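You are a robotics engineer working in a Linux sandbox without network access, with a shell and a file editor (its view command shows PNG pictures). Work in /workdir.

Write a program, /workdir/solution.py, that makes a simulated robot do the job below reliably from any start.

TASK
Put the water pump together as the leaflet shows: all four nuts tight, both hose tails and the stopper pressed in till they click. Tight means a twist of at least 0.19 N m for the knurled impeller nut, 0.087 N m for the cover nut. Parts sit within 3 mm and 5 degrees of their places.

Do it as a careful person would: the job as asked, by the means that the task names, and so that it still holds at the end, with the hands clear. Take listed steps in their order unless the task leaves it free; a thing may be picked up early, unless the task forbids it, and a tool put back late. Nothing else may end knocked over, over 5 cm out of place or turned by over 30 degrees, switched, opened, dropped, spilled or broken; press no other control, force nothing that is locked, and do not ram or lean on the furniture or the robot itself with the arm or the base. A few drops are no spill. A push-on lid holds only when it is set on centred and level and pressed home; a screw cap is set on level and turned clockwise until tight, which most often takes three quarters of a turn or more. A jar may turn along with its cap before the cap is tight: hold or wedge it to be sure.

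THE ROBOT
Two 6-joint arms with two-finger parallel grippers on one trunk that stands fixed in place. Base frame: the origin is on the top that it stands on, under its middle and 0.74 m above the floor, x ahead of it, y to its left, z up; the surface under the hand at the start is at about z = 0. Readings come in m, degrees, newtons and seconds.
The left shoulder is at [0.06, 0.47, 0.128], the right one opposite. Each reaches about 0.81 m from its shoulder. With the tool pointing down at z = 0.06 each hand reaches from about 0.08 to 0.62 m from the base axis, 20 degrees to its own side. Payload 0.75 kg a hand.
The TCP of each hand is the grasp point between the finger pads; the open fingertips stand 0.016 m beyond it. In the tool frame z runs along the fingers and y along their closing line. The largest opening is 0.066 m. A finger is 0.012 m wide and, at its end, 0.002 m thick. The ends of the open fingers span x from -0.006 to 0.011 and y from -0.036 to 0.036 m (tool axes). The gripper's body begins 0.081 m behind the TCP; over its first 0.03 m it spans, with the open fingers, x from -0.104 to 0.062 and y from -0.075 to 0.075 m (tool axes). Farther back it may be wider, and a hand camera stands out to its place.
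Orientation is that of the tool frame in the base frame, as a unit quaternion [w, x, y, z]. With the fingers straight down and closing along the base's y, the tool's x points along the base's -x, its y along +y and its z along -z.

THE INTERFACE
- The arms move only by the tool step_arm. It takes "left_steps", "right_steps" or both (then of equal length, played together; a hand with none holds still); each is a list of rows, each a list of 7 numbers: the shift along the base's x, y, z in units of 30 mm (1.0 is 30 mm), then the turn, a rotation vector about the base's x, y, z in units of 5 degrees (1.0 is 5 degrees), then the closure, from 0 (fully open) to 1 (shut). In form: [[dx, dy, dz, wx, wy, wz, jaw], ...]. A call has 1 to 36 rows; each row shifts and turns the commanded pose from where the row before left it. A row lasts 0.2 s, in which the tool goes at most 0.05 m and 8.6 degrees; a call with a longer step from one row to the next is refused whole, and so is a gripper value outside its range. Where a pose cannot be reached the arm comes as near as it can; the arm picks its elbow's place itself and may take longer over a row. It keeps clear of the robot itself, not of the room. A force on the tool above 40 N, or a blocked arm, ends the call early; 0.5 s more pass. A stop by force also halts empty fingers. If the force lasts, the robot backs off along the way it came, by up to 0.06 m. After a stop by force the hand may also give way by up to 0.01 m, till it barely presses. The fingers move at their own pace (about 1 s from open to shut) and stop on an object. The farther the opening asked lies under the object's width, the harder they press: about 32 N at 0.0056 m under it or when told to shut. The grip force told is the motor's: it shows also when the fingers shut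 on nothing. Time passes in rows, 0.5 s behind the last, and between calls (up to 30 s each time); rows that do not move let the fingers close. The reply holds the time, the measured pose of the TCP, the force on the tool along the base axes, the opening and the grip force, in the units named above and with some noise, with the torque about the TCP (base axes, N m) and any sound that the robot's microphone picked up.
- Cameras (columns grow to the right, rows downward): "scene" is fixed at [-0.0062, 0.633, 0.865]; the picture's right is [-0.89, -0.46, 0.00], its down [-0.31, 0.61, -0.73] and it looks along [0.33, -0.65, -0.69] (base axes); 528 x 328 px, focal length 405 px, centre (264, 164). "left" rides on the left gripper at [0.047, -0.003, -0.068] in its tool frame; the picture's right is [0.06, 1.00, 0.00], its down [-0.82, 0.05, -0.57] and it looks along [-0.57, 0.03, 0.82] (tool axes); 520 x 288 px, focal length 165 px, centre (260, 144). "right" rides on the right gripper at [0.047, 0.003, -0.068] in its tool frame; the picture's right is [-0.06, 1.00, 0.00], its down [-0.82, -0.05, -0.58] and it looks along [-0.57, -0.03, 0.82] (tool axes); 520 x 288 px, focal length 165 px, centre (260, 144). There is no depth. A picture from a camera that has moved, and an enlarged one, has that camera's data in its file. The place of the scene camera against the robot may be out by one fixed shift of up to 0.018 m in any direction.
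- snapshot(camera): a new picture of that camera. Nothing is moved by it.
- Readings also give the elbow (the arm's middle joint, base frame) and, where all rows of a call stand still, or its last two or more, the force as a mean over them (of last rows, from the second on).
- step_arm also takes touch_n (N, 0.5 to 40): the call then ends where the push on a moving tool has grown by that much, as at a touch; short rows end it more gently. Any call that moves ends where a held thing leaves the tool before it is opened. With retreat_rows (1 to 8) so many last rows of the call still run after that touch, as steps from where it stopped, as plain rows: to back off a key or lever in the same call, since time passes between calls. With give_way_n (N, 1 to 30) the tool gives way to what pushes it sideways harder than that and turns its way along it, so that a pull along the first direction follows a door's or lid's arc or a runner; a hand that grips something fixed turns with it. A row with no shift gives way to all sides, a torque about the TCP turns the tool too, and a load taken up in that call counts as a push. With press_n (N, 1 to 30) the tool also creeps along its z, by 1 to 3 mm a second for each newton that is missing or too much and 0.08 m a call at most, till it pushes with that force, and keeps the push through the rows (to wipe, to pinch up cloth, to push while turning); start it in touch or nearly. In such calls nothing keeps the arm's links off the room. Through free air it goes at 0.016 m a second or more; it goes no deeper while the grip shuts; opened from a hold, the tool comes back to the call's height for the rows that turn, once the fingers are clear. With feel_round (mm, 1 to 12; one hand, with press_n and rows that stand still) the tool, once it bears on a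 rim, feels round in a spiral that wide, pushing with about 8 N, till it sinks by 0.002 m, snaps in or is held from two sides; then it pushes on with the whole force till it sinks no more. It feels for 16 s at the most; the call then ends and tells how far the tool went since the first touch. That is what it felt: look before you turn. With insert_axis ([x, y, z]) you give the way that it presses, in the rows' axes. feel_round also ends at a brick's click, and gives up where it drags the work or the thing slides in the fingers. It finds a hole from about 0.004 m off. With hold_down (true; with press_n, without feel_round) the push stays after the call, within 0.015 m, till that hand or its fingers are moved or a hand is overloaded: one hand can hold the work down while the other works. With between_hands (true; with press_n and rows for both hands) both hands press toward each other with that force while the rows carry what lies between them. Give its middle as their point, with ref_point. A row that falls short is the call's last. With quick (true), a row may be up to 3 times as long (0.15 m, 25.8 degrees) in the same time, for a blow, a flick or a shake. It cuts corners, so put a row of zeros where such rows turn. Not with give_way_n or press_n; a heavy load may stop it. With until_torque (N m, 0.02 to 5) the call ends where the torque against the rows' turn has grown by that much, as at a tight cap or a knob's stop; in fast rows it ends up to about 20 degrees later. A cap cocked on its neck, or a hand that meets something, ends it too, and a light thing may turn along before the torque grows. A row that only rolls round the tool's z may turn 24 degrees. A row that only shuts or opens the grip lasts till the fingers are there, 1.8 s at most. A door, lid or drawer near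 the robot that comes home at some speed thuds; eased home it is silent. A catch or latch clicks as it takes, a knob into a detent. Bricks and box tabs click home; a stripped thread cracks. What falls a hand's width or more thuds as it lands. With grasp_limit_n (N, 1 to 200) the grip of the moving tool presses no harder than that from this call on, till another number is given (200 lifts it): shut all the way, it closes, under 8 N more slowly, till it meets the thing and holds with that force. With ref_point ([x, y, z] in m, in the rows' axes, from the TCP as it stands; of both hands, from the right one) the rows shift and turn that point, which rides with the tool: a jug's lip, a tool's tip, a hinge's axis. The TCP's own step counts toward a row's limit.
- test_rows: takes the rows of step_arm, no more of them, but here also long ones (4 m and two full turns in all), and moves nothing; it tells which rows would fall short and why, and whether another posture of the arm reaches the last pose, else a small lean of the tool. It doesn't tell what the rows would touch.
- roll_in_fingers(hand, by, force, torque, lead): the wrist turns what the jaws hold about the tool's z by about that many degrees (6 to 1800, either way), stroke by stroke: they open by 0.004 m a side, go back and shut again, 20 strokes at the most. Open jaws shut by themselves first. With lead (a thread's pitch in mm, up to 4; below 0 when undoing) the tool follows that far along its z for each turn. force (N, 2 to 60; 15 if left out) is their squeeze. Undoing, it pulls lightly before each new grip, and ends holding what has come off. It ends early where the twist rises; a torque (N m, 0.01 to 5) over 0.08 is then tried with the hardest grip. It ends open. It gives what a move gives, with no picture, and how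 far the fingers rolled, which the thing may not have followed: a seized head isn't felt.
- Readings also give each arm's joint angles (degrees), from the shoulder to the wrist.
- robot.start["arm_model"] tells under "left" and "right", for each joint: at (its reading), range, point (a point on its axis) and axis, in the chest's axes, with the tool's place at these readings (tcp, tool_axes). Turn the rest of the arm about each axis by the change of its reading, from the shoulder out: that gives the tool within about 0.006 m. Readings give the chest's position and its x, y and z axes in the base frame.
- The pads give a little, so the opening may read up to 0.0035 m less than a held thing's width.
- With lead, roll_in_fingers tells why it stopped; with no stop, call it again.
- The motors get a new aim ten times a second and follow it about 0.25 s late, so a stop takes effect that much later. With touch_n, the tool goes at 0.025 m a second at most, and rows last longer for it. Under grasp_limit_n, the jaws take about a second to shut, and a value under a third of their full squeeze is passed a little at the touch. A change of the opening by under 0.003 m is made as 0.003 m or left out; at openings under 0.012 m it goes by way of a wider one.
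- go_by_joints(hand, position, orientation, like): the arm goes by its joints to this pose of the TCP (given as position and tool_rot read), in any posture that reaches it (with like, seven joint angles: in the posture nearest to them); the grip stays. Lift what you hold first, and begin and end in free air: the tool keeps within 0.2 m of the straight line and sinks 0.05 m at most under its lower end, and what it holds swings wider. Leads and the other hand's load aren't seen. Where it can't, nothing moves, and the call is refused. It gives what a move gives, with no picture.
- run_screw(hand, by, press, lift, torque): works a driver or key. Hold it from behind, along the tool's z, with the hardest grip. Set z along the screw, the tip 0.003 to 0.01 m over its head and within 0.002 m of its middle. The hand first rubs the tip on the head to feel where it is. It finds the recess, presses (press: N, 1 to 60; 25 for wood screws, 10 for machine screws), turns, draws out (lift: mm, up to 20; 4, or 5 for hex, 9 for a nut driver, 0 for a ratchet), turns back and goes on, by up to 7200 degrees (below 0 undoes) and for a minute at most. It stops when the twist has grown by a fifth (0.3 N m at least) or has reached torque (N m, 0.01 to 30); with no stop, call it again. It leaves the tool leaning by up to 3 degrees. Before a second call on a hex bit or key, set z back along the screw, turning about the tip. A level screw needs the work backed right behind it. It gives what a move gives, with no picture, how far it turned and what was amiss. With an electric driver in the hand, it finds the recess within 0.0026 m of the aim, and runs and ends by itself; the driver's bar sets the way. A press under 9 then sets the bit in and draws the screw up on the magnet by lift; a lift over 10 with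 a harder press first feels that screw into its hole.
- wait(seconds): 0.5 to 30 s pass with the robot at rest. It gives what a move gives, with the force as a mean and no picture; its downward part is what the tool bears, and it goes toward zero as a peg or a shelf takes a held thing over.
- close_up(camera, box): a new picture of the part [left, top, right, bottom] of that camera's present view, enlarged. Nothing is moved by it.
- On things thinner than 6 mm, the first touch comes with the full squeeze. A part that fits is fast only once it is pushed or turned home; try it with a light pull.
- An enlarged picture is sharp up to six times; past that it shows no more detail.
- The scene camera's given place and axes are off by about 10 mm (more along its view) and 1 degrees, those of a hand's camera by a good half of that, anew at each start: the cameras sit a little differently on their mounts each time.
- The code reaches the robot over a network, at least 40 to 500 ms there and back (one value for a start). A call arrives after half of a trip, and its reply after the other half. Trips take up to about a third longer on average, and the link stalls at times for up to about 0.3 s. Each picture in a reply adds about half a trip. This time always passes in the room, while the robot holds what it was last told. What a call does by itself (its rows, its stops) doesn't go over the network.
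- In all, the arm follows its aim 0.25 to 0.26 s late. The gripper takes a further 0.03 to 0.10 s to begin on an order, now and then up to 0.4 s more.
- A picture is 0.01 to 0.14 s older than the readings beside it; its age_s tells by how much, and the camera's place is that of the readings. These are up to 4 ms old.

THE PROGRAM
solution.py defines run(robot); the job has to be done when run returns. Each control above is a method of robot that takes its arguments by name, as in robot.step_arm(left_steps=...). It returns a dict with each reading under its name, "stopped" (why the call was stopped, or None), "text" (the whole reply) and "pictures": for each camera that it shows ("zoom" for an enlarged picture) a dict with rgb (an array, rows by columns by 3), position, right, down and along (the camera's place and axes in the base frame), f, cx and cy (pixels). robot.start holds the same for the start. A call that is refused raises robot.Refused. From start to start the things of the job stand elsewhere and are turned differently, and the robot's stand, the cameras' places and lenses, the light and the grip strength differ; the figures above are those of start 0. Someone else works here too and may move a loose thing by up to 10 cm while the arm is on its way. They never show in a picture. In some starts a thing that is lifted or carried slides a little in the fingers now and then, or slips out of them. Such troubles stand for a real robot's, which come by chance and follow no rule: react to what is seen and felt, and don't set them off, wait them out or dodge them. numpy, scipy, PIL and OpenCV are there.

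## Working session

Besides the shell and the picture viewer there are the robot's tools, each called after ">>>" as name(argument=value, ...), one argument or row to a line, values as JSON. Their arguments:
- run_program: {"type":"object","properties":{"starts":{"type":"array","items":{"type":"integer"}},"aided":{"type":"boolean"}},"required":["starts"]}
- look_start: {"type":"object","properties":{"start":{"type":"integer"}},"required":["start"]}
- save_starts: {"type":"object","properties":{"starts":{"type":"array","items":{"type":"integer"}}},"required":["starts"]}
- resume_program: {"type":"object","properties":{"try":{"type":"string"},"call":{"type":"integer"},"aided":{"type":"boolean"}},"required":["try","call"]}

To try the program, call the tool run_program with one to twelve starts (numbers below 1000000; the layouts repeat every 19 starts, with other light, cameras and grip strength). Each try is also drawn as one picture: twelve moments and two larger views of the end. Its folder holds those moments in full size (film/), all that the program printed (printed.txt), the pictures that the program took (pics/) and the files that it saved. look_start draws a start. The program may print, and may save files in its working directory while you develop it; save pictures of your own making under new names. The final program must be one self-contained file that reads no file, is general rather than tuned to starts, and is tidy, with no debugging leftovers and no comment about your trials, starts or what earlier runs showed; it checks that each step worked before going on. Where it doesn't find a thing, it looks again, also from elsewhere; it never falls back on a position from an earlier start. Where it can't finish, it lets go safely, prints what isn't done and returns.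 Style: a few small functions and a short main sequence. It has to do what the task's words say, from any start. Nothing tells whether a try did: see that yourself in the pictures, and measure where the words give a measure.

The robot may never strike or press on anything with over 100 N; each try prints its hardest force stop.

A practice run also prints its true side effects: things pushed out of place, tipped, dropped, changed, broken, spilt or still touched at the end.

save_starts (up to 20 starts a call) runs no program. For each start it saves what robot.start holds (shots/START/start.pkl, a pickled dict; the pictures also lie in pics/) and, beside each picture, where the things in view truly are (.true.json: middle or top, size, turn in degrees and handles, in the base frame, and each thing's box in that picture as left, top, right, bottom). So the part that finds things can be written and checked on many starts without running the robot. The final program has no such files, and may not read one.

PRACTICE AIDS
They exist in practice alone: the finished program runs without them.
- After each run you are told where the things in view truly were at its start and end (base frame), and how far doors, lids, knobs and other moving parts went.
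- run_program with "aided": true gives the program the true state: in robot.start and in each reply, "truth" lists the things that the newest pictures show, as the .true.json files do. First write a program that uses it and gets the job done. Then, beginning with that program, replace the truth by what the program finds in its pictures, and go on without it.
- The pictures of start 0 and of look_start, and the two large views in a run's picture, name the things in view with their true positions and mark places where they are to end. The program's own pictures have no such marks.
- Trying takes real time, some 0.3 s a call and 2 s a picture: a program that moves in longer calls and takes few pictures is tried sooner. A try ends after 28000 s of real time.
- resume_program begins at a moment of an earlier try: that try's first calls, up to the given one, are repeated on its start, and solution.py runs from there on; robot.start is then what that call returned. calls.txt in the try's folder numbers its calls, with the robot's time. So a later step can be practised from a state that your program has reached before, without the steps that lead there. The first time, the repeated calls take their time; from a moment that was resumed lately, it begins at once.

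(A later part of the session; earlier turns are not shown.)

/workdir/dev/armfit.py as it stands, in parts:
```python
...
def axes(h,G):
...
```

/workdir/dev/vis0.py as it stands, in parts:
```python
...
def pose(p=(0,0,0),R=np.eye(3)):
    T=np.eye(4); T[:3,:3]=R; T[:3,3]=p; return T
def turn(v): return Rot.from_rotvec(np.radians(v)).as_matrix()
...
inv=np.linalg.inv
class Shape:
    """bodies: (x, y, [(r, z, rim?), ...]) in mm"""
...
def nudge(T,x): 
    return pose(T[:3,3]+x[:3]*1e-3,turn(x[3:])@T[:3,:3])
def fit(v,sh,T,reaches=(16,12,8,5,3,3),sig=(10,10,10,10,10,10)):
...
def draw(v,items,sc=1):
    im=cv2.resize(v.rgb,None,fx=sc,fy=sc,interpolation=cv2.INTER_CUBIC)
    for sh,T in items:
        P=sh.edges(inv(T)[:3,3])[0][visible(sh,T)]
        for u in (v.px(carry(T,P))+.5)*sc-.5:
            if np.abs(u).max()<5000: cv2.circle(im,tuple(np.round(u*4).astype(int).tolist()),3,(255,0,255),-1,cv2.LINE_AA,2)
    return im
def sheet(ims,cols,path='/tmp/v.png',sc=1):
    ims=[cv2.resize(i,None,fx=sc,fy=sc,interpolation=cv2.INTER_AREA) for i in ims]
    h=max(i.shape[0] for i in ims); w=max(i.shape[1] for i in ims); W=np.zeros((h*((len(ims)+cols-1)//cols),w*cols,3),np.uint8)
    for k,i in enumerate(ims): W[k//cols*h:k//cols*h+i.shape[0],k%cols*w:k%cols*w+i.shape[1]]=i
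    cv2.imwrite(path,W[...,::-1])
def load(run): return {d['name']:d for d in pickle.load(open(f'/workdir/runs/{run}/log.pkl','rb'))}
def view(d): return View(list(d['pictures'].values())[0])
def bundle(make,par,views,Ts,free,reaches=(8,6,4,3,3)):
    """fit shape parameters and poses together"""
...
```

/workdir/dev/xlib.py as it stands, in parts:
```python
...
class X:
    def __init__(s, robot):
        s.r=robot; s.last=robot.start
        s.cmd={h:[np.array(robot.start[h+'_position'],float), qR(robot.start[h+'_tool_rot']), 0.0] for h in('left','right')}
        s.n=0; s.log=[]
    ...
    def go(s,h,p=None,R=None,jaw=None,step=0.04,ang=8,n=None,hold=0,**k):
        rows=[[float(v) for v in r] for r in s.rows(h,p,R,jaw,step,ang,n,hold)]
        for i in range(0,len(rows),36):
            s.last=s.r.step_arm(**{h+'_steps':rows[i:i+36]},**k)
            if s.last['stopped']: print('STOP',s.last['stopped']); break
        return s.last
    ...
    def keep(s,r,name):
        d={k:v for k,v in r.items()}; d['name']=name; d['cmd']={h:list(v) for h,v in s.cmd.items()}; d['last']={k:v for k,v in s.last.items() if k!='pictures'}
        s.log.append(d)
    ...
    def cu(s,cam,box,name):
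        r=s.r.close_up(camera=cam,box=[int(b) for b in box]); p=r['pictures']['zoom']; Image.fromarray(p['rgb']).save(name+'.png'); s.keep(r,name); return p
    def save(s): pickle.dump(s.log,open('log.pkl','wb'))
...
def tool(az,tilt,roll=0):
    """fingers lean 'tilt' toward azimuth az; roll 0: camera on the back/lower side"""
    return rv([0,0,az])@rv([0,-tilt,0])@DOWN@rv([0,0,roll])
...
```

View /tmp/v.png

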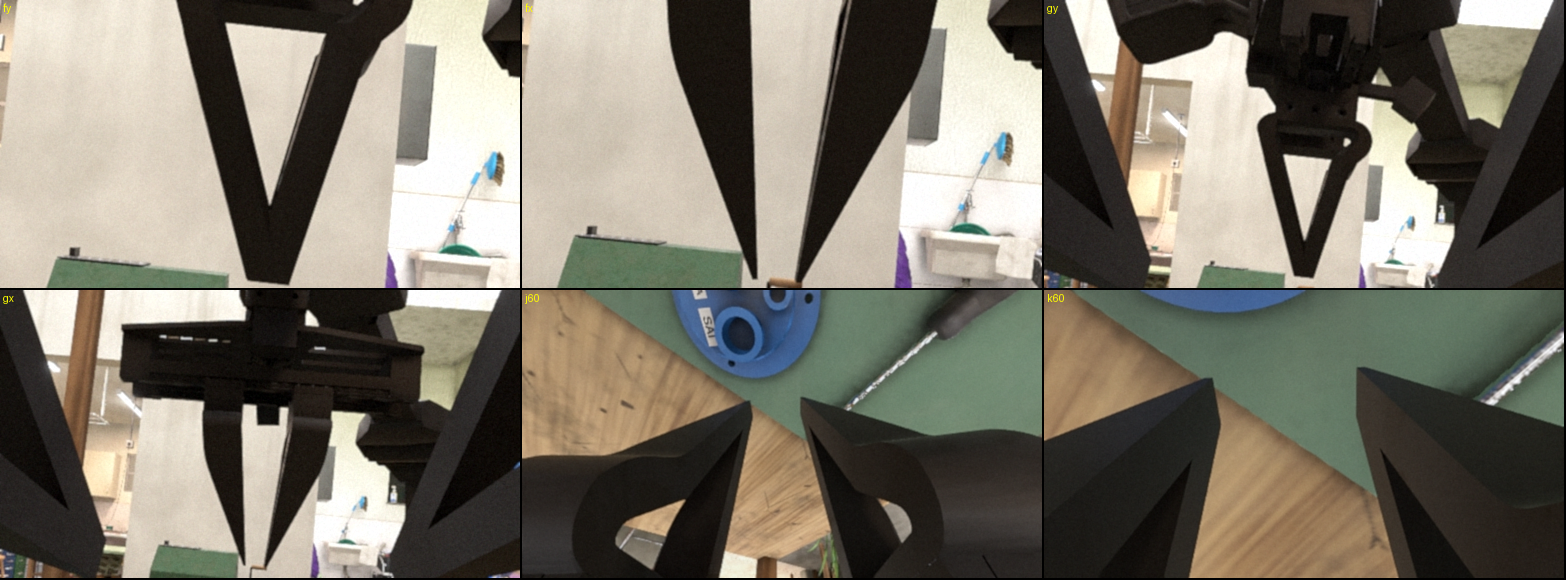

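```bash
cd /workdir; cat >> dev/vis0.py <<'E'
rng=np.random.default_rng(0)
def multi(v,sh,T,n=12,s=(5,5,5,2,2,2),**k):
    res=[fit(v,sh,nudge(T,rng.normal(size=6)*s*(i>0)),sig=(10,10,10,3,3,3),**k) for i in range(n)]
    return max(res,key=lambda r:r[1])
def rp(par): return {k:round(float(v),2) for k,v in par.items()}
E
cat > dev/meas_cover.py <<'E'
exec(open('/workdir/dev/vis0.py').read())
def cover(R=58,th=6,D=34,dh=50,H=68,H2=68,H3=68,sy=17,sy2=17,sx=0,px=21,ro=13,ri=9,po=7,pi=4,hr=3.5,hR=49):
    B=[(0,0,[(0,0),(R,0),(R,th),(D,th),(D,dh),(0,dh)],100)]
    for x,y,o,i,h in[(sx,sy,ro,ri,H),(sx,-sy2,ro,ri,H2),(px,0,po,pi,H3)]: B.append((x,y,[(o,dh),(o,h),(i,h),(i,dh+2,0)],40))
    for a in(0,120,240): B.append((hR*np.cos(np.radians(a)),hR*np.sin(np.radians(a)),[(hr+.1,th+.01,0),(hr,th+.01)],16))
    return Shape(*B)
if __name__=='__main__':
    L=load('011_start0'); ks=[k for k in L if k[0] in 'cd']; vs=[view(L[k]) for k in ks]
    W=pose([0.364,-0.424,0.012],turn([0,0,-46+90]))
    res=[multi(v,cover(),inv(v.T)@W,20) for v in vs[::2]]; print(np.round([r[1] for r in res],2))
    par=dict(th=6,D=34,dh=50,H=68,H2=68,H3=68,sy=17,sy2=17,sx=0,px=21,ro=13,ri=9,po=7,pi=4,hr=3.5,hR=49); Ts=[r[0] for r in res]
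    for it in range(3):
        par,Ts=bundle(cover,par,vs[::2],Ts,list(par)); print(rp(par))
        res=[multi(v,cover(**par),T,10,(2,2,2,2,2,2)) for v,T in zip(vs[::2],Ts)]; Ts=[r[0] for r in res]; print(np.round([r[1] for r in res],2))
    Ts=[T for T in Ts for _ in 'ab']
    par,Ts=bundle(cover,par,vs,Ts,list(par)); print(rp(par))
    sheet([draw(vs[i],[(cover(**par),Ts[i])]) for i in [0,2,4,7,9,10]],3)
E
python3 dev/meas_cover.py
```

```text
[0.7  0.64 0.64 0.67 0.68 0.66 0.66]
{'th': 7.37, 'D': 34.36, 'dh': 50.07, 'H': 67.5, 'H2': 67.46, 'H3': 66.91, 'sy': 17.4, 'sy2': 17.44, 'sx': 0.14, 'px': 22.96, 'ro': 13.45, 'ri': 9.08, 'po': 6.15, 'pi': 4.54, 'hr': 3.16, 'hR': 48.91}
[0.82 0.72 0.74 0.71 0.74 0.71 0.81]
{'th': 7.39, 'D': 34.36, 'dh': 50.16, 'H': 67.53, 'H2': 67.5, 'H3': 67.38, 'sy': 17.42, 'sy2': 17.4, 'sx': 0.15, 'px': 24.02, 'ro': 13.45, 'ri': 9.08, 'po': 6.99, 'pi': 3.82, 'hr': 3.16, 'hR': 48.91}
[0.89 0.8  0.79 0.8  0.8  0.79 0.84]
{'th': 7.39, 'D': 34.36, 'dh': 50.12, 'H': 67.52, 'H2': 67.49, 'H3': 67.39, 'sy': 17.42, 'sy2': 17.41, 'sx': 0.15, 'px': 24.03, 'ro': 13.45, 'ri': 9.08, 'po': 7.05, 'pi': 3.82, 'hr': 3.16, 'hR': 48.91}
[0.89 0.79 0.79 0.79 0.81 0.78 0.84]
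{'th': 7.42, 'D': 34.35, 'dh': 50.19, 'H': 67.63, 'H2': 67.59, 'H3': 67.52, 'sy': 17.43, 'sy2': 17.41, 'sx': 0.08, 'px': 24.01, 'ro': 13.46, 'ri': 9.23, 'po': 7.1, 'pi': 4.06, 'hr': 3.22, 'hR': 48.95}
```

View /tmp/v.png

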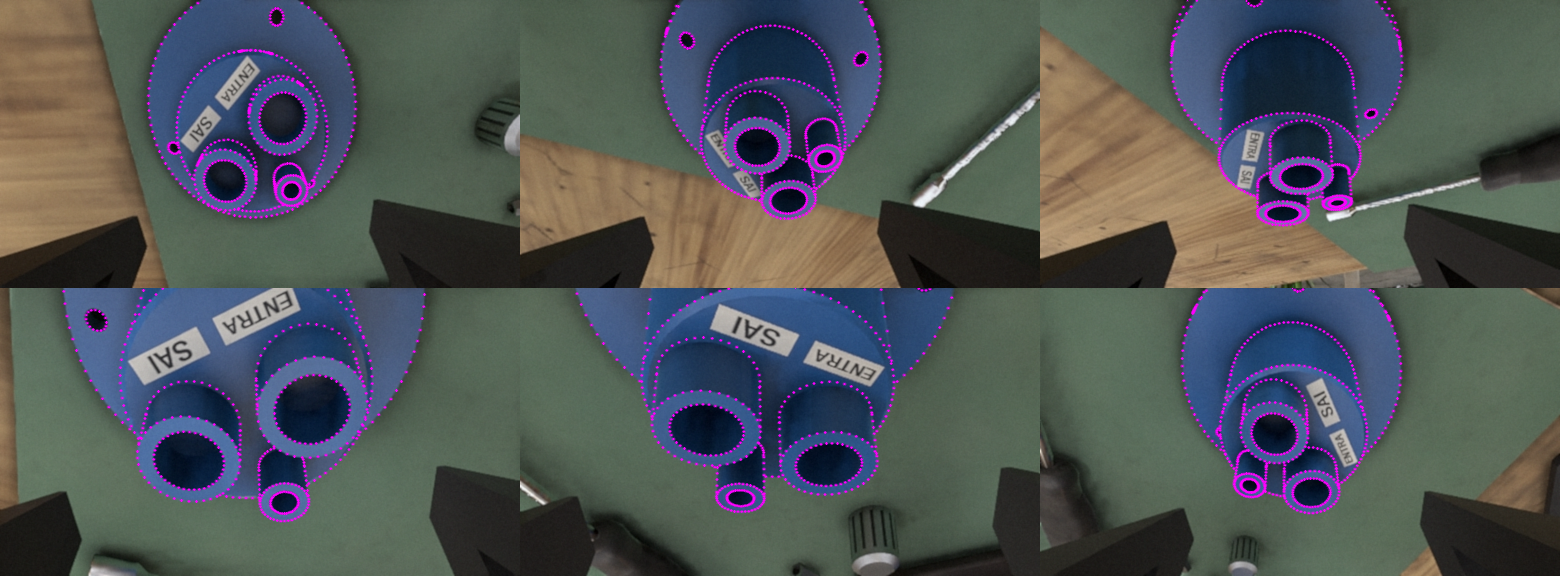

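```bash
cd /workdir; cat > dev/meas_parts.py <<'E'
exec(open('/workdir/dev/vis0.py').read())
L=load('007_start0')
def ring(R=15,h1=5,r=13.5,H=9,b=5.4): return Shape((0,0,[(b,0),(R,0),(R,h1),(r,h1,0),(r,H),(b,H),(b,0,0)]))
def seal(R=12,h1=4,h2=11,H=14,b=5.2,r=12): return Shape((0,0,[(b,0),(R,0),(R,h1),(10,h1,0),(10,h2,0),(r,h2),(r,H),(b,H),(b,0,0)]))
def imp(R=28,h1=8,r=10,H=14,b=5.2): return Shape((0,0,[(b,0),(R,0,0),(R,h1,0),(r,h1),(r,H),(b,H),(b,0,0)]))
def knurl(R=12.8,H=11,b=4): return Shape((0,0,[(b,0),(R,0),(R,H),(b,H),(b,0,0)]))
def stop(r=4,h=16,R=7,H=30,c=3): return Shape((0,0,[(0,0),(c,0),(r,1.5,0),(r,h,0),(R,h),(R,H),(0,H)]))
def tail(c=7.5,r=9,h=15,h2=23,s=7,a=8,b=6.5,z1=32,z2=41,H=50,b2=6.5,a2=8): return Shape((0,0,[(5,0),(c,0),(r,2,0),(r,h,0),(12.3,h,0),(12.3,h2,0),(s,h2,0),(s,z1,0),(a,z1),(b,z2,0),(a2,z2),(b2,H),(5,H)]))
def gask(R=58,r=35,hr=3.5,hR=49): return Shape((0,0,[(r,0),(R,0),(R,3),(r,3),(r,0,0)],100),*[(hR*np.cos(np.radians(a)),hR*np.sin(np.radians(a)),[(hr+.1,3.01,0),(hr,3.01)],16) for a in(0,120,240)])
import inspect
def lying(c,yaw,H): 
    R=turn([0,0,yaw])@turn([0,90,0]); return pose(np.array(c)-R[:,2]*H/2,R)
jobs=[(ring,'ceramic_seal_ring',[pose([0.312,0.094,0.012])],['h1','r','b']),(seal,'sprung_shaft_seal',[pose([0.438,0.002,0.012])],['h1','h2','b','r']),
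(knurl,'knurled_impeller_nut',[pose([0.48,-0.179,0.012])],['b']),(gask,'pump_gasket',[pose([0.4,0.095,0.024])],['r','hr','hR']),
(imp,'brass_impeller',[pose([0.202,0.141,0.012])],['h1','b']),
(stop,'priming_stopper',[lying([0.203,-0.145,0.019],y,0.03) for y in range(0,360,15)],['r','h','c']),
(tail,'black_hose_tail',[lying([0.17,-0.347,0.014],y,0.05) for y in range(0,360,15)],['c','r','h','s','a','b','z1','z2','b2','a2'])]
ims=[]
for mk,name,Ws,free in jobs:
    par={k:p.default for k,p in inspect.signature(mk).parameters.items()}
    vs=[view(d) for k,d in L.items() if k.startswith(name)]
    res=[max([multi(v,mk(),inv(v.T)@W,40 if len(Ws)==1 else 6,(5,5,4,2,2,2),reaches=(24,16,12,8,5,3,3)) for W in Ws],key=lambda r:r[1]) for v in vs]
    par,Ts=bundle(mk,par,vs,[r[0] for r in res],free); print(name,np.round([r[1] for r in res],2),rp(par))
    ims+=[draw(v,[(mk(**par),T)]) for v,T in zip(vs,Ts)]
sheet([i[:,90:430] for i in ims],4)
E
python3 dev/meas_parts.py
```

```text
ceramic_seal_ring [0.75 0.94] {'R': 15.0, 'h1': 4.8, 'r': 13.16, 'H': 9.0, 'b': 5.38}
sprung_shaft_seal [0.86] {'R': 12.0, 'h1': 5.94, 'h2': 10.82, 'H': 14.0, 'b': 5.04, 'r': 12.13}
knurled_impeller_nut [0.71] {'R': 12.8, 'H': 11.0, 'b': 4.16}
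pump_gasket [0.27 0.62] {'R': 58.0, 'r': 35.62, 'hr': 3.42, 'hR': 48.97}
brass_impeller [0.45 0.47] {'R': 28.0, 'h1': 8.49, 'r': 10.0, 'H': 14.0, 'b': 4.76}
priming_stopper [0.71 0.95] {'r': 4.04, 'h': 15.78, 'R': 7.0, 'H': 30.0, 'c': 3.0}
black_hose_tail [0.47 0.63] {'c': 8.12, 'r': 8.2, 'h': 15.0, 'h2': 23.0, 's': 6.78, 'a': 7.39, 'b': 6.06, 'z1': 32.07, 'z2': 41.08, 'H': 50.0, 'b2': 6.41, 'a2': 7.42}
```

View /tmp/v.png

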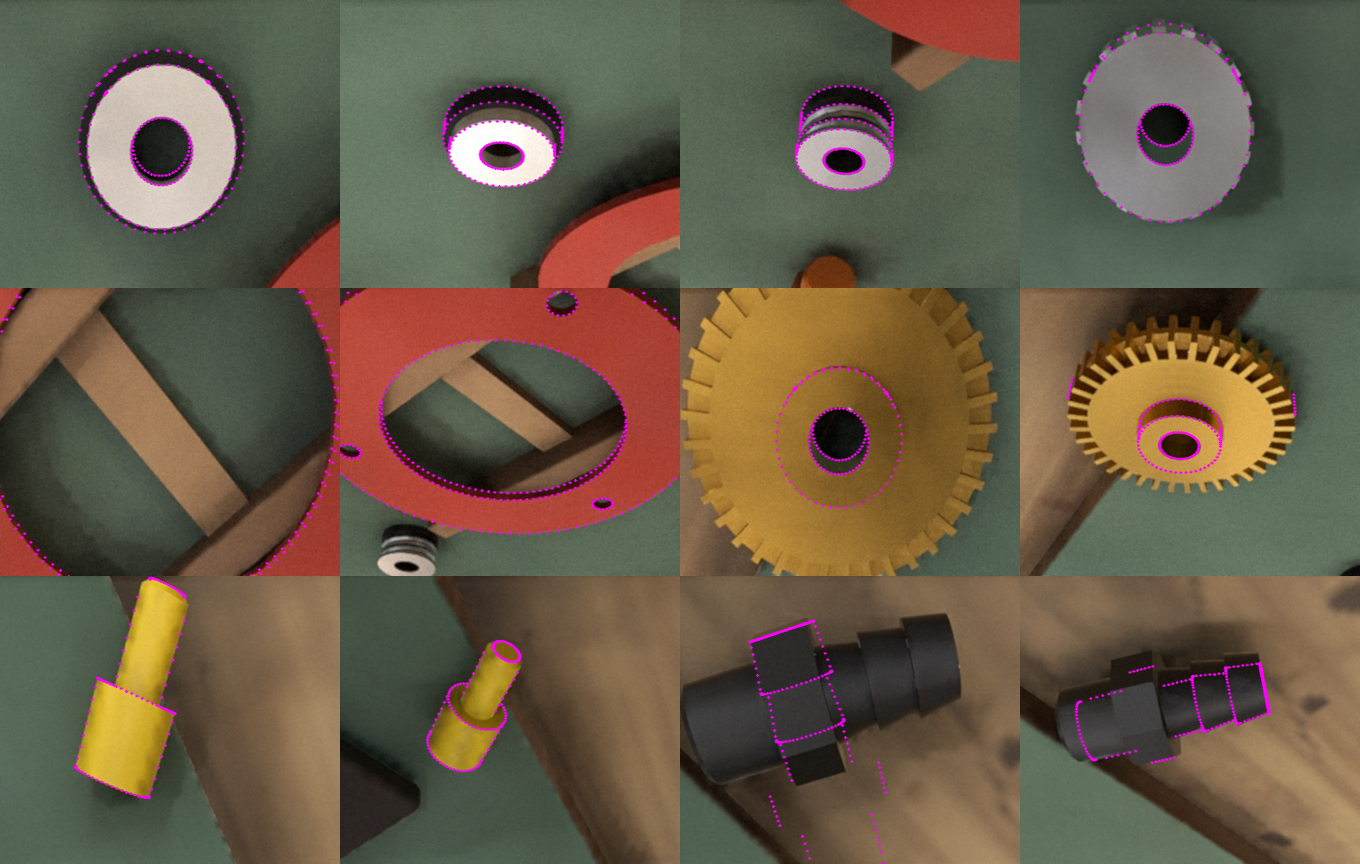

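```bash
mkdir -p /workdir/src; cd /workdir; cat > src/a_geom.py <<'E'
"""Assembles the water pump as its leaflet shows, with two soft arms and their hand cameras."""
from itertools import product

import cv2
import numpy as np
from numpy.linalg import inv, norm
from scipy.optimize import least_squares
from scipy.spatial.transform import Rotation

MM = 1e-3
UP = np.array([0.0, 0.0, 1.0])
RNG = np.random.default_rng(0)


class Failed(Exception):
    """A step did not work."""


# ---------------------------------------------------------------- poses

def pose(at=(0, 0, 0), turn=(0, 0, 0)):
    """4 x 4 pose(s) from a place and a rotation vector in degrees."""
    at, turn = np.broadcast_arrays(np.asarray(at, float), np.asarray(turn, float))
    T = np.zeros(at.shape[:-1] + (4, 4))
    T[..., :3, :3] = Rotation.from_rotvec(turn.reshape(-1, 3), degrees=True).as_matrix().reshape(at.shape + (3,))
    T[..., :3, 3], T[..., 3, 3] = at, 1
    return T


def spin(degrees):
    return pose(turn=np.multiply.outer(degrees, UP))


def rise(height):
    return pose(np.multiply.outer(height, UP))


def carry(T, points):
    return np.asarray(points, float) @ np.swapaxes(T[..., :3, :3], -1, -2) + (T[:3, 3] if T.ndim == 2 else T[:, None, :3, 3])


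def gap(A, B):
    """Shift (mm) and turn (degrees) that lead from pose A to pose B, along the base axes."""
    turn = Rotation.from_matrix(B[..., :3, :3] @ np.swapaxes(A[..., :3, :3], -1, -2)).as_rotvec(degrees=True)
    return np.concatenate([(B - A)[..., :3, 3] / MM, turn], -1)


def nudge(T, step):
    """The inverse of gap: T shifted, and turned about its own origin."""
    step = np.asarray(step, float)
    out = pose(turn=step[..., 3:]) @ T
    out[..., :3, 3] = T[..., :3, 3] + step[..., :3] * MM
    return out


def aligned(T, axis=UP):
    """T turned the shortest way, about its own origin, till its z lies along the axis."""
    normal = np.cross(T[:3, 2], axis)
    return nudge(T, np.r_[0, 0, 0, normal / (norm(normal) + 1e-12) * angle(T[:3, 2], axis)])


def angle(a, b):
    return np.degrees(np.arctan2(norm(np.cross(a, b), axis=-1), np.sum(a * np.asarray(b), -1)))


def bearing(v):
    return np.degrees(np.arctan2(v[1], v[0]))


def ray(degrees):
    return np.stack([np.cos(np.radians(degrees)), np.sin(np.radians(degrees)), 0 * np.asarray(degrees)], -1)


# ---------------------------------------------------------------- arm kinematics

UPPER_ARM, FOREARM, HAND = 0.3059, 0.3000, 0.1997
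WRIST_TO_TOOL = np.array([[0, 0, 1], [0, 1, 0], [-1, 0, 0.0]])
JOINT_LOW = np.array([-165, -85, 15, -165, 8, -170])
JOINT_HIGH = np.array([165, 78, 160, 165, 122, 170])


def forward(q):
    """Elbow, wrist and tool pose, from the shoulder, for rows of six joint angles."""
    q = np.atleast_2d(q)
    upper = Rotation.from_euler("ZY", q[:, :2], degrees=True)
    fore = Rotation.from_euler("ZY", np.c_[q[:, 0], q[:, 1] + q[:, 2] - 90], degrees=True)
    elbow = upper.apply([0, 0, UPPER_ARM])
    wrist = elbow + fore.apply([FOREARM, 0, 0])
    T = np.tile(np.eye(4), (len(q), 1, 1))
    T[:, :3, :3] = (fore * Rotation.from_euler("XYX", q[:, 3:], degrees=True)).as_matrix() @ WRIST_TO_TOOL
    T[:, :3, 3] = wrist + HAND * T[:, :3, 2]
    return elbow, wrist, T


def backward(T):
    """Joint angles, elbow up, for tool poses seen from the shoulder; out of reach gives a straight elbow."""
    T = T.reshape(-1, 4, 4)
    wrist = T[:, :3, 3] - HAND * T[:, :3, 2]
    d = norm(wrist, axis=1)
    pan = np.arctan2(wrist[:, 1], wrist[:, 0])
    bend = np.arccos(np.clip((d * d - UPPER_ARM ** 2 - FOREARM ** 2) / (2 * UPPER_ARM * FOREARM), -1, 1))
    lift = np.arccos(wrist[:, 2] / d) - np.arctan2(FOREARM * np.sin(bend), UPPER_ARM + FOREARM * np.cos(bend))
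    fore = Rotation.from_euler("ZY", np.c_[pan, lift + bend - np.pi / 2]).as_matrix()
    M = np.swapaxes(fore, 1, 2) @ T[:, :3, :3] @ WRIST_TO_TOOL.T
    return np.degrees(np.c_[pan, lift, bend, np.arctan2(M[:, 1, 0], -M[:, 2, 0]),
                            np.arccos(np.clip(M[:, 0, 0], -1, 1)), np.arctan2(M[:, 0, 1], M[:, 0, 2])])


def joint_room(q):
    """Degrees left to the nearest joint limit."""
    return np.minimum(q - JOINT_LOW, JOINT_HIGH - q).min(-1)


def leaning(heading, lean, roll=0):
    """Tool pointing down, its fingertips swung toward the heading, the camera on the near side if roll is 0."""
    return spin(heading) @ pose(turn=np.multiply.outer(180 - np.asarray(lean), [0, 1, 0])) @ spin(roll)

E
cat > src/b_fit.py <<'E'

# ---------------------------------------------------------------- shapes and their fit to pictures

class Shape:
    """A solid made of turned bodies. A body is (x, y, sides, profile); sides is 0 for a round one.

    A profile runs from below outward, up and inward; each corner is (radius, height, paint of the face that
    follows, whether the corner shows as an edge). All in mm."""

    def __init__(self, *bodies, lines=()):
        faces, self.paint, edges = [], [], [self.line(*line) for line in lines]
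        for x, y, sides, profile in bodies:
            corner = np.array([c[:2] for c in profile], float)
            out = np.diff(corner, axis=0)[:, ::-1] * [1, -1]
            out /= norm(out, axis=1, keepdims=True)
            for i, (r, z, paint, shows) in enumerate(profile):
                if i < len(out):
                    faces.append([x, y, r, z, *corner[i + 1], sides])
                    self.paint.append(paint)
                if shows:
                    edges.append(self.rim(np.array([x, y, z]), r, sides, out[max(i - 1, 0)], out[min(i, len(out) - 1)]))
                if sides and i < len(out) and out[i, 0] > 0.99:
                    edges += [self.line(p + z * UP, p + corner[i + 1, 1] * UP, ray(a - 30), ray(a + 30))
                              for a in range(30, 390, 60) for p in [[x, y, 0] + ray(a) * r * 1.1547]]
        self.faces = np.array(faces, float).reshape(-1, 7) * MM
        self.fixed = np.concatenate(edges, 1)
        self.middle = (self.fixed[0].min(0) + self.fixed[0].max(0)) / 2
        self.radius = norm(self.fixed[0] - self.middle, axis=1).max()

    @staticmethod
    def line(a, b, left=(1, 0, 0), right=(-1, 0, 0)):
        """Samples of a straight edge: place, direction and the normals of the two faces that meet there."""
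        a, b = np.array(a, float), np.array(b, float)
        places = np.linspace(a, b, int(norm(b - a) / 1.2) + 3)[1:-1] * MM
        return np.array(np.broadcast_arrays(places, (b - a) / norm(b - a), left, right))

    @staticmethod
    def rim(centre, r, sides, before, after):
        count = 6 * int(np.clip(r * 0.8, 3, 20))
        around = (np.arange(count) + 0.5) * 360 / count
        facing = np.round(around / 60) * 60 if sides else around
        places = centre + ray(around) * r / np.cos(np.radians(around - facing))[:, None]
        return np.array([places * MM, ray(facing + 90), *[ray(facing) * n[0] + UP * n[1] for n in (before, after)]])

    def edges(self, eye):
        """Samples of the sharp edges, and of the outlines of round walls as seen from the eye."""
        f = self.faces
        x, y, r0, z0, r1, z1 = f[(f[:, 5] - f[:, 3] > 2.5 * MM) & (f[:, 6] == 0), :6].T[:, :, None, None]
        slope, along = (r1 - r0) / (z1 - z0), np.linspace(0.1, 0.9, 7)
        half = np.arccos(np.clip((r0 + slope * (eye[2] - z0)) / np.hypot(eye[0] - x, eye[1] - y), -1, 1))
        around = np.arctan2(eye[1] - y, eye[0] - x) + half * np.array([[1], [-1]]) + 0 * along
        c, s, r = np.cos(around), np.sin(around), r0 + along * (r1 - r0)
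        rows = [(x + r * c, y + r * s, z0 + along * (z1 - z0)), (slope * c, slope * s, 1), (c, s, -slope), (c, s, -slope)]
        outline = np.array([np.stack(np.broadcast_arrays(*row), -1).reshape(-1, 3) for row in rows])
        return np.concatenate([self.fixed, outline], 1)

    def cast(self, origin, way):
        """For each ray, where (in units of its way) it first meets the solid, and on which face."""
        if not len(self.faces):
            return np.full(len(way), np.inf), np.zeros(len(way), int)
        x, y, r0, z0, r1, z1 = self.faces.T[:6, :, None]
        ox, oy, oz = np.broadcast_to(origin, way.shape).T
        ox, oy, (dx, dy, dz), flat = ox - x, oy - y, way.T, z0 == z1
        with np.errstate(all="ignore"):
            slope = np.where(flat, 0, (r1 - r0) / (z1 - z0))
            r = r0 + slope * (oz - z0)
            a, b = dx * dx + dy * dy - (slope * dz) ** 2, ox * dx + oy * dy - slope * dz * r
            root = np.sqrt(b * b - a * (ox * ox + oy * oy - r * r))
            t = (z0 - oz) / dz
            r = np.hypot(ox + t * dx, oy + t * dy)
            first = np.where(flat & (t > 0) & ((r - r0) * (r - r1) <= 0), t, np.inf)
            for t in ((-b - root) / a, (-b + root) / a):
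                z = oz + t * dz
                first = np.where(~flat & (t > 0) & ((z - z0) * (z - z1) <= 0) & (t < first), t, first)
        return first.min(0), first.argmin(0)


class View:
    """A picture with the pose of its camera. Screens are (shape, pose) of things that may hide others."""

    def __init__(self, picture, T, fingers=()):
        self.rgb, self.f, self.T = picture["rgb"], picture["f"], T
        self.centre = np.array([picture["cx"], picture["cy"]]) - 0.5
        self.size = np.array(self.rgb.shape[1::-1])
        self.tone = cv2.GaussianBlur(np.sqrt(self.rgb.astype(np.float32)) * 16, (0, 0), 0.8)
        self.fingers, self.screens = fingers, []

    def pixels(self, points):
        seen = carry(inv(self.T), points)
        return self.f * seen[..., :2] / np.maximum(seen[..., 2:], 1e-3) + self.centre

    def rays(self, pixels):
        return np.concatenate([(pixels - self.centre) / self.f, np.ones_like(pixels[..., :1])], -1) @ self.T[:3, :3].T

    def on_plane(self, pixels, height):
        way = self.rays(np.asarray(pixels, float))
        return self.T[:3, 3] + way * (height - self.T[2, 3]) / np.minimum(way[..., 2:], -1e-3)

    def shows(self, points):
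        """Which points lie in the picture and behind neither a finger nor a screen."""
        px, eye = self.pixels(points), self.T[:3, 3]
        clear = np.all((px > 3) & (px < self.size - 4), 1)
        for planes in self.fingers:
            start, end = planes[:, :3] @ eye + planes[:, 3], points @ planes[:, :3].T + planes[:, 3]
            t = start / (start - end + 1e-12)
            clear &= np.where(end < start, t, 0).max(1) >= np.where(end >= start, t, 1).min(1).clip(max=1)
        for shape, T in self.screens:
            local = carry(inv(T), points)
            clear &= shape.cast(local, carry(inv(T), eye) - local)[0] > 1
        return clear

    def match(self, shape, T, reach):
        """Looks for the shape's visible edges near where pose T puts them.

        Gives the model points, the pixels found, the edges' normals in the picture and weights from 0 to 1."""
        eye = carry(inv(T), self.T[:3, 3])
        place, way, left, right = shape.edges(eye)
        sight = (eye - place) / norm(eye - place, axis=1, keepdims=True)
        keep = np.flatnonzero(np.maximum((left * sight).sum(1), (right * sight).sum(1)) > -0.01)
        lifted = (place + (left + right) * 0.15 * MM)[keep]
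        keep = keep[(shape.cast(lifted, eye - lifted)[0] > 1) & self.shows(carry(T, lifted))]
        if not len(keep):
            return np.zeros((0, 3)), np.zeros((0, 2)), np.zeros((0, 2)), np.zeros(0)
        px = self.pixels(carry(T, place[keep]))
        along = self.pixels(carry(T, place[keep] + way[keep] * 1e-4)) - px
        along /= norm(along, axis=1, keepdims=True) + 1e-12
        across, steps = along[:, ::-1] * [-1, 1], np.arange(-reach - 2.0, reach + 3)
        line = px[:, None] + across[:, None] * steps[:, None]
        profile = sum(cv2.remap(self.tone, (line + side * along[:, None]).astype(np.float32), None, cv2.INTER_LINEAR,
                                borderMode=cv2.BORDER_REPLICATE) for side in (-1.5, 0, 1.5)) / 3
        slope = norm(profile[:, 2:] - profile[:, :-2], axis=2) / 2
        mid = slope[:, 1:-1]
        peak = (mid >= slope[:, :-2]) & (mid >= slope[:, 2:])
        j = (peak * (np.minimum(mid, 12) + 0.1 * mid) * np.exp(-(steps[2:-2] / reach) ** 2)).argmax(1)
        i = np.arange(len(j))
        a, b, c = slope[i, j], slope[i, j + 1], slope[i, j + 2]
        offset = steps[j + 2] + np.clip(0.5 * (a - c) / np.minimum(a - 2 * b + c, -1e-6), -0.5, 0.5)
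        return place[keep], px + across * offset[:, None], across, np.clip((b - 1.5) / 5, 0, 1) * peak[i, j]


def fit(views, shape, T, spread, reaches=(14, 9, 6, 4, 3), prior=None):
    """Moves pose T till the shape's edges lie on those in the pictures; spread (mm, degrees) is its doubt.

    Gives the pose and the share of the visible edges that were found."""
    prior, stiff = T if prior is None else prior, np.diag(np.asarray(spread, float) ** -2)
    for reach in reaches:
        found = [view.match(shape, T, reach) for view in views]
        for _ in range(2):
            H, g, hits = stiff.copy(), stiff @ gap(T, prior), []
            for view, (place, px, across, weight) in zip(views, found):
                world = carry(T, place)
                seen = carry(inv(view.T), world)
                miss = ((px - view.f * seen[:, :2] / seen[:, 2:] - view.centre) * across).sum(1)
                pull = np.c_[across, -(across * seen[:, :2]).sum(1) / seen[:, 2]] * view.f / seen[:, 2:] @ view.T[:3, :3].T
                J = np.c_[pull * MM, np.radians(np.cross(world - T[:3, 3], pull))]
                w = weight / (1 + (3.5 * miss / reach) ** 2) ** 1.5 / (reach / 2) ** 2
                H, g = H + J.T @ (J * w[:, None]), g + J.T @ (w * miss)
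                hits.append(weight * np.exp(-(miss / 1.2) ** 2))
            T = nudge(T, np.linalg.solve(H, g))
    hits = np.concatenate(hits)
    return T, hits.sum() / max(len(hits), 20)


def best_fit(views, shape, T, spread, tries=8, **how):
    """The best of several fits that begin round pose T."""
    starts = [T] + [nudge(T, RNG.normal(size=6) * spread * 0.7) for _ in range(tries - 1)]
    return max((fit(views, shape, start, spread, prior=T, **how) for start in starts), key=lambda f: f[1])

E
cat > dev/tools.py <<'E'
import pickle, inspect, time, glob, json, os, sys
np.set_printoptions(precision=2,suppress=True,linewidth=170)
def campose(p):
    T=pose(p['position']); T[:3,:3]=Rotation.from_matrix(np.c_[p['right'],p['down'],p['along']]).as_matrix(); return T
def load(run): return {d['name']:d for d in pickle.load(open(f'/workdir/runs/{run}/log.pkl','rb'))}
def pic(d): return list(d['pictures'].values())[0]
def draw(v,items,sc=1,col=(255,0,255)):
    im=cv2.resize(v.rgb,None,fx=sc,fy=sc,interpolation=cv2.INTER_CUBIC)
    for sh,T in items:
        for u in (v.pixels(carry(T,v.match(sh,T,3)[0]))+.5)*sc-.5:
            cv2.circle(im,tuple(np.round(u*4).astype(int).tolist()),3,col,-1,cv2.LINE_AA,2)
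    return im
def sheet(ims,cols,path='/tmp/v.png',sc=1):
    ims=[cv2.resize(i,None,fx=sc,fy=sc,interpolation=cv2.INTER_AREA) for i in ims]
    h=max(i.shape[0] for i in ims); w=max(i.shape[1] for i in ims); W=np.zeros((h*((len(ims)+cols-1)//cols),w*cols,3),np.uint8)
    for k,i in enumerate(ims): W[k//cols*h:k//cols*h+i.shape[0],k%cols*w:k%cols*w+i.shape[1]]=i
    cv2.imwrite(path,W[...,::-1])
def label(im,t):
    im=im.copy(); cv2.putText(im,t,(3,12),cv2.FONT_HERSHEY_SIMPLEX,0.42,(0,0,0),3); cv2.putText(im,t,(3,12),cv2.FONT_HERSHEY_SIMPLEX,0.42,(255,255,0),1); return im
def rp(par): return {k:round(float(v),3) for k,v in par.items()}
def bundle(par,groups,free,reaches=(8,6,4,3,3),sig=3.0):
    """groups: [views, makers(par)->Shape per view, T, spread]; fits shape parameters and group poses"""
    par=dict(par); pri=[g[2] for g in groups]
    for reach in reaches:
        obs=[]
        for g in groups:
            o=[]
            for v,mk in zip(g[0],g[1]):
                sh=mk(par); T=g[2]; pl,px,ac,w=v.match(sh,T,reach); eye=carry(inv(T),v.T[:3,3]); allp=sh.edges(eye)[0]
                if not len(pl): continue
                idx=np.array([np.argmin(((allp-p)**2).sum(1)) for p in pl])
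                K=[]
                for k in free:
                    e=mk({**par,k:par[k]+1e-3}).edges(eye)[0]
                    if len(e)!=len(allp): e=2*allp-mk({**par,k:par[k]-1e-3}).edges(eye)[0]
                    K.append(((v.pixels(carry(T,e[idx]))-v.pixels(carry(T,pl)))*ac).sum(1)/1e-3)
                J=np.stack([((v.pixels(carry(nudge(T,s*1e-2),pl))-v.pixels(carry(T,pl)))*ac).sum(1)/1e-2 for s in np.eye(6)],1)
                r=((px-v.pixels(carry(T,pl)))*ac).sum(1); o.append((np.array(K).T.reshape(len(r),-1),J,r,w/(1+(3*r/reach)**2)))
            obs.append([np.concatenate(z) for z in zip(*o)])
        n=len(free); N=n+6*len(groups); H=np.zeros((N,N)); b=np.zeros(N); H[:n,:n]=np.eye(n)/sig**2
        for i,(K,J,r,w) in enumerate(obs):
            ix=np.r_[np.arange(n),n+6*i+np.arange(6)]; A=np.c_[K,J]; H[np.ix_(ix,ix)]+=A.T@(A*w[:,None]); b[ix]+=A.T@(w*r)
            S=np.asarray(groups[i][3],float)**-2; H[ix[n:],ix[n:]]+=S; b[ix[n:]]+=S*gap(groups[i][2],pri[i])
        x=np.linalg.solve(H,b)
        for k,dx in zip(free,x): par[k]+=dx
        for i,g in enumerate(groups): g[2]=nudge(g[2],x[n+6*i:n+6*i+6])
    return par,[float(np.sqrt((o[3]*o[2]**2).sum()/o[3].sum())) for o in obs]
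def toolpose(r,h):
    T=pose(r[h+'_position']); T[:3,:3]=Rotation.from_quat(r[h+'_tool_rot'],scalar_first=True).as_matrix(); return T
E
cat > dev/e6.py <<'E'
def run(robot):
    x=X(robot)
    for h,s in(('right',-1),('left',1)):
        x.go(h,[0.36,0.47*s,0.2],tool(35*s,0))
        for j in [0,0.35,0.7]:
            x.go(h,jaw=j,hold=4); x.cu(h,[150,70,370,200],f'{h}{int(j*100):02d}')
    x.save()
E
cat dev/xlib.py dev/e6.py > solution.py
```

```text
(no output)
```

>>> run_program(
  starts=[1,2,3,7],
)

```text
start 1: the program ran to its end; ended at 17 s after 14 calls; force stops 0; side effects: none; picture: runs/012_start1/film.png
truly, at the start (base frame, m): ceramic seal ring middle [0.205, 0.304, 0.016], turned 176.0 degrees; sprung shaft seal middle [0.224, 0.128, 0.019], turned 120.0 degrees; brass impeller middle [0.251, 0.384, 0.019], turned -95.0 degrees; pump gasket middle [0.4, 0.295, 0.026], turned -90.0 degrees; pump cover middle [0.316, -0.238, 0.046], turned 69.0 degrees; inlet strainer middle [0.341, 0.15, 0.028], turned 99.0 degrees; knurled impeller nut middle [0.493, 0.328, 0.018], turned 173.0 degrees; cover nut middle [0.273, -0.046, 0.017], turned -177.0 degrees; cover nut middle [0.212, -0.267, 0.017], turned -177.0 degrees; black hose tail middle [0.182, 0.072, 0.013], turned 170.0 degrees; orange hose tail middle [0.429, -0.25, 0.026], turned -68.0 degrees; priming stopper middle [0.211, -0.313, 0.007], turned -107.0 degrees; pump motor middle [0.33, 0.05, 0.098], turned -90.0 degrees; gasket rest middle [0.4, 0.295, 0.018], turned -90.0 degrees; pump work board middle [0.475, 0.05, 0.006], turned -90.0 degrees; pump leaflet middle [0.644, 0.18, 0.145], turned -90.0 degrees
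truly, at the end (base frame, m): ceramic seal ring middle [0.205, 0.304, 0.016], turned 176.0 degrees; sprung shaft seal middle [0.224, 0.128, 0.019], turned 120.0 degrees; brass impeller middle [0.251, 0.384, 0.019], turned -95.0 degrees; pump gasket middle [0.4, 0.295, 0.026], turned -90.0 degrees; pump cover middle [0.316, -0.238, 0.046], turned 69.0 degrees; inlet strainer middle [0.341, 0.15, 0.028], turned 99.0 degrees; knurled impeller nut middle [0.493, 0.328, 0.018], turned 173.0 degrees; cover nut middle [0.273, -0.046, 0.017], turned -177.0 degrees; cover nut middle [0.212, -0.267, 0.017], turned -177.0 degrees; black hose tail middle [0.182, 0.072, 0.013], turned 170.0 degrees; orange hose tail middle [0.429, -0.25, 0.026], turned -68.0 degrees; priming stopper middle [0.211, -0.313, 0.007], turned -107.0 degrees; gasket rest middle [0.4, 0.295, 0.018], turned -90.0 degrees; nut driver middle [0.5, -0.15, 0.027], turned -90.0 degrees; pump leaflet middle [0.644, 0.18, 0.145], turned -90.0 degrees; pump motor middle [0.33, 0.05, 0.098], turned -90.0 degrees

start 2: the program ran to its end; ended at 17 s after 14 calls; force stops 0; side effects: none; picture: runs/012_start2/film.png
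truly, at the start (base frame, m): ceramic seal ring middle [0.449, -0.165, 0.016], turned -137.0 degrees; sprung shaft seal middle [0.257, -0.262, 0.019], turned 166.0 degrees; brass impeller middle [0.281, 0.151, 0.019], turned -9.0 degrees; pump gasket middle [0.4, 0.095, 0.026], turned -90.0 degrees; pump cover middle [0.347, -0.517, 0.044], turned 116.0 degrees; inlet strainer middle [0.176, 0.0, 0.012], turned -90.0 degrees; knurled impeller nut middle [0.31, -0.323, 0.018], turned 33.0 degrees; cover nut middle [0.32, -0.272, 0.017], turned -175.0 degrees; cover nut middle [0.214, -0.076, 0.017], turned -176.0 degrees; black hose tail middle [0.189, -0.343, 0.017], turned -150.0 degrees; orange hose tail middle [0.36, -0.314, 0.026], turned -94.0 degrees; priming stopper middle [0.185, -0.132, 0.007], turned -155.0 degrees; pump motor middle [0.33, -0.15, 0.098], turned -90.0 degrees; nut driver middle [0.5, -0.35, 0.027], turned -90.0 degrees; pump work board middle [0.475, -0.15, 0.006], turned -90.0 degrees
truly, at the end (base frame, m): ceramic seal ring middle [0.449, -0.165, 0.016], turned -137.0 degrees; sprung shaft seal middle [0.257, -0.262, 0.019], turned 166.0 degrees; brass impeller middle [0.281, 0.151, 0.019], turned -9.0 degrees; pump gasket middle [0.4, 0.095, 0.026], turned -90.0 degrees; pump cover middle [0.347, -0.517, 0.044], turned 116.0 degrees; inlet strainer middle [0.176, 0.0, 0.012], turned -90.0 degrees; knurled impeller nut middle [0.31, -0.323, 0.018], turned 33.0 degrees; cover nut middle [0.214, -0.076, 0.017], turned -176.0 degrees; black hose tail middle [0.189, -0.343, 0.017], turned -150.0 degrees; orange hose tail middle [0.36, -0.314, 0.026], turned -94.0 degrees; priming stopper middle [0.185, -0.132, 0.007], turned -155.0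 degrees; nut driver middle [0.5, -0.35, 0.027], turned -90.0 degrees; pump motor middle [0.33, -0.15, 0.098], turned -90.0 degrees; pump work board middle [0.475, -0.15, 0.006], turned -90.0 degrees; gasket rest middle [0.4, 0.095, 0.018], turned -90.0 degrees

start 3: the program ran to its end; ended at 18 s after 14 calls; force stops 0; side effects: none; picture: runs/012_start3/film.png
truly, at the start (base frame, m): ceramic seal ring middle [0.21, -0.011, 0.016], turned -32.0 degrees; sprung shaft seal middle [0.209, 0.226, 0.019], turned -43.0 degrees; brass impeller middle [0.286, 0.368, 0.019], turned -26.0 degrees; pump gasket middle [0.4, 0.295, 0.026], turned -90.0 degrees; pump cover middle [0.37, -0.271, 0.046], turned 177.0 degrees; inlet strainer middle [0.336, 0.193, 0.028], turned -46.0 degrees; knurled impeller nut middle [0.187, 0.062, 0.006], turned -95.0 degrees; cover nut middle [0.22, -0.132, 0.017], turned -176.0 degrees; cover nut middle [0.227, 0.081, 0.017], turned -176.0 degrees; cover nut middle [0.384, -0.058, 0.017], turned -175.0 degrees; black hose tail middle [0.208, 0.142, 0.026], turned 81.0 degrees; orange hose tail middle [0.474, 0.113, 0.026], turned 67.0 degrees; priming stopper middle [0.19, -0.3, 0.007], turned -60.0 degrees; pump motor middle [0.33, 0.05, 0.098], turned -90.0 degrees; pump work board middle [0.475, 0.05, 0.006], turned -90.0 degrees; gasket rest middle [0.4, 0.295, 0.018], turned -90.0 degrees
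truly, at the end (base frame, m): ceramic seal ring middle [0.21, -0.011, 0.016], turned -32.0 degrees; sprung shaft seal middle [0.209, 0.226, 0.019], turned -43.0 degrees; brass impeller middle [0.286, 0.368, 0.019], turned -26.0 degrees; pump gasket middle [0.4, 0.295, 0.026], turned -90.0 degrees; pump cover middle [0.37, -0.271, 0.046], turned 177.0 degrees; inlet strainer middle [0.336, 0.193, 0.028], turned -46.0 degrees; knurled impeller nut middle [0.187, 0.062, 0.006], turned -95.0 degrees; cover nut middle [0.22, -0.132, 0.017], turned -176.0 degrees; cover nut middle [0.227, 0.081, 0.017], turned -176.0 degrees; cover nut middle [0.384, -0.058, 0.017], turned -175.0 degrees; black hose tail middle [0.208, 0.142, 0.026], turned 81.0 degrees; orange hose tail middle [0.474, 0.113, 0.026], turned 67.0 degrees; priming stopper middle [0.19, -0.3, 0.007], turned -60.0 degrees; gasket rest middle [0.4, 0.295, 0.018], turned -90.0 degrees; nut driver middle [0.5, -0.15, 0.027], turned -90.0 degrees; pump leaflet middle [0.644, 0.18, 0.145], turned -90.0 degrees

start 7: the program ran to its end; ended at 19 s after 14 calls; force stops 0; side effects: none; picture: runs/012_start7/film.png
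truly, at the start (base frame, m): ceramic seal ring middle [0.364, 0.15, 0.016], turned 82.0 degrees; sprung shaft seal middle [0.115, 0.067, 0.019], turned 43.0 degrees; brass impeller middle [0.131, 0.325, 0.019], turned -9.0 degrees; pump gasket middle [0.3, 0.245, 0.026], turned -90.0 degrees; pump cover middle [0.3, -0.255, 0.046], turned -90.0 degrees; inlet strainer middle [0.075, 0.199, 0.012], turned -85.0 degrees; knurled impeller nut middle [0.399, -0.041, 0.018], turned -93.0 degrees; cover nut middle [0.192, -0.304, 0.017], turned -176.0 degrees; cover nut middle [0.089, -0.102, 0.005], turned 158.0 degrees; cover nut middle [0.113, -0.257, 0.017], turned -177.0 degrees; black hose tail middle [0.162, -0.113, 0.026], turned -32.0 degrees; orange hose tail middle [0.25, -0.35, 0.025], turned 162.0 degrees; priming stopper middle [0.222, -0.179, 0.019], turned 92.0 degrees; pump motor middle [0.23, 0.0, 0.098], turned -90.0 degrees; nut driver middle [0.4, -0.2, 0.027], turned -90.0 degrees; pump work board middle [0.375, 0.0, 0.006], turned -90.0 degrees
truly, at the end (base frame, m): ceramic seal ring middle [0.364, 0.15, 0.016], turned 82.0 degrees; sprung shaft seal middle [0.115, 0.067, 0.019], turned 43.0 degrees; brass impeller middle [0.131, 0.325, 0.019], turned -9.0 degrees; pump gasket middle [0.3, 0.245, 0.026], turned -90.0 degrees; pump cover middle [0.3, -0.255, 0.046], turned -90.0 degrees; inlet strainer middle [0.075, 0.199, 0.012], turned -85.0 degrees; knurled impeller nut middle [0.399, -0.041, 0.018], turned -93.0 degrees; cover nut middle [0.192, -0.304, 0.017], turned -176.0 degrees; cover nut middle [0.089, -0.102, 0.005], turned 158.0 degrees; cover nut middle [0.113, -0.257, 0.017], turned -177.0 degrees; black hose tail middle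 [0.162, -0.113, 0.026], turned -32.0 degrees; orange hose tail middle [0.25, -0.35, 0.025], turned 162.0 degrees; priming stopper middle [0.222, -0.179, 0.019], turned 92.0 degrees; gasket rest middle [0.3, 0.245, 0.018], turned -90.0 degrees; nut driver middle [0.4, -0.2, 0.027], turned -90.0 degrees; pump leaflet middle [0.544, 0.13, 0.145], turned -90.0 degrees
```

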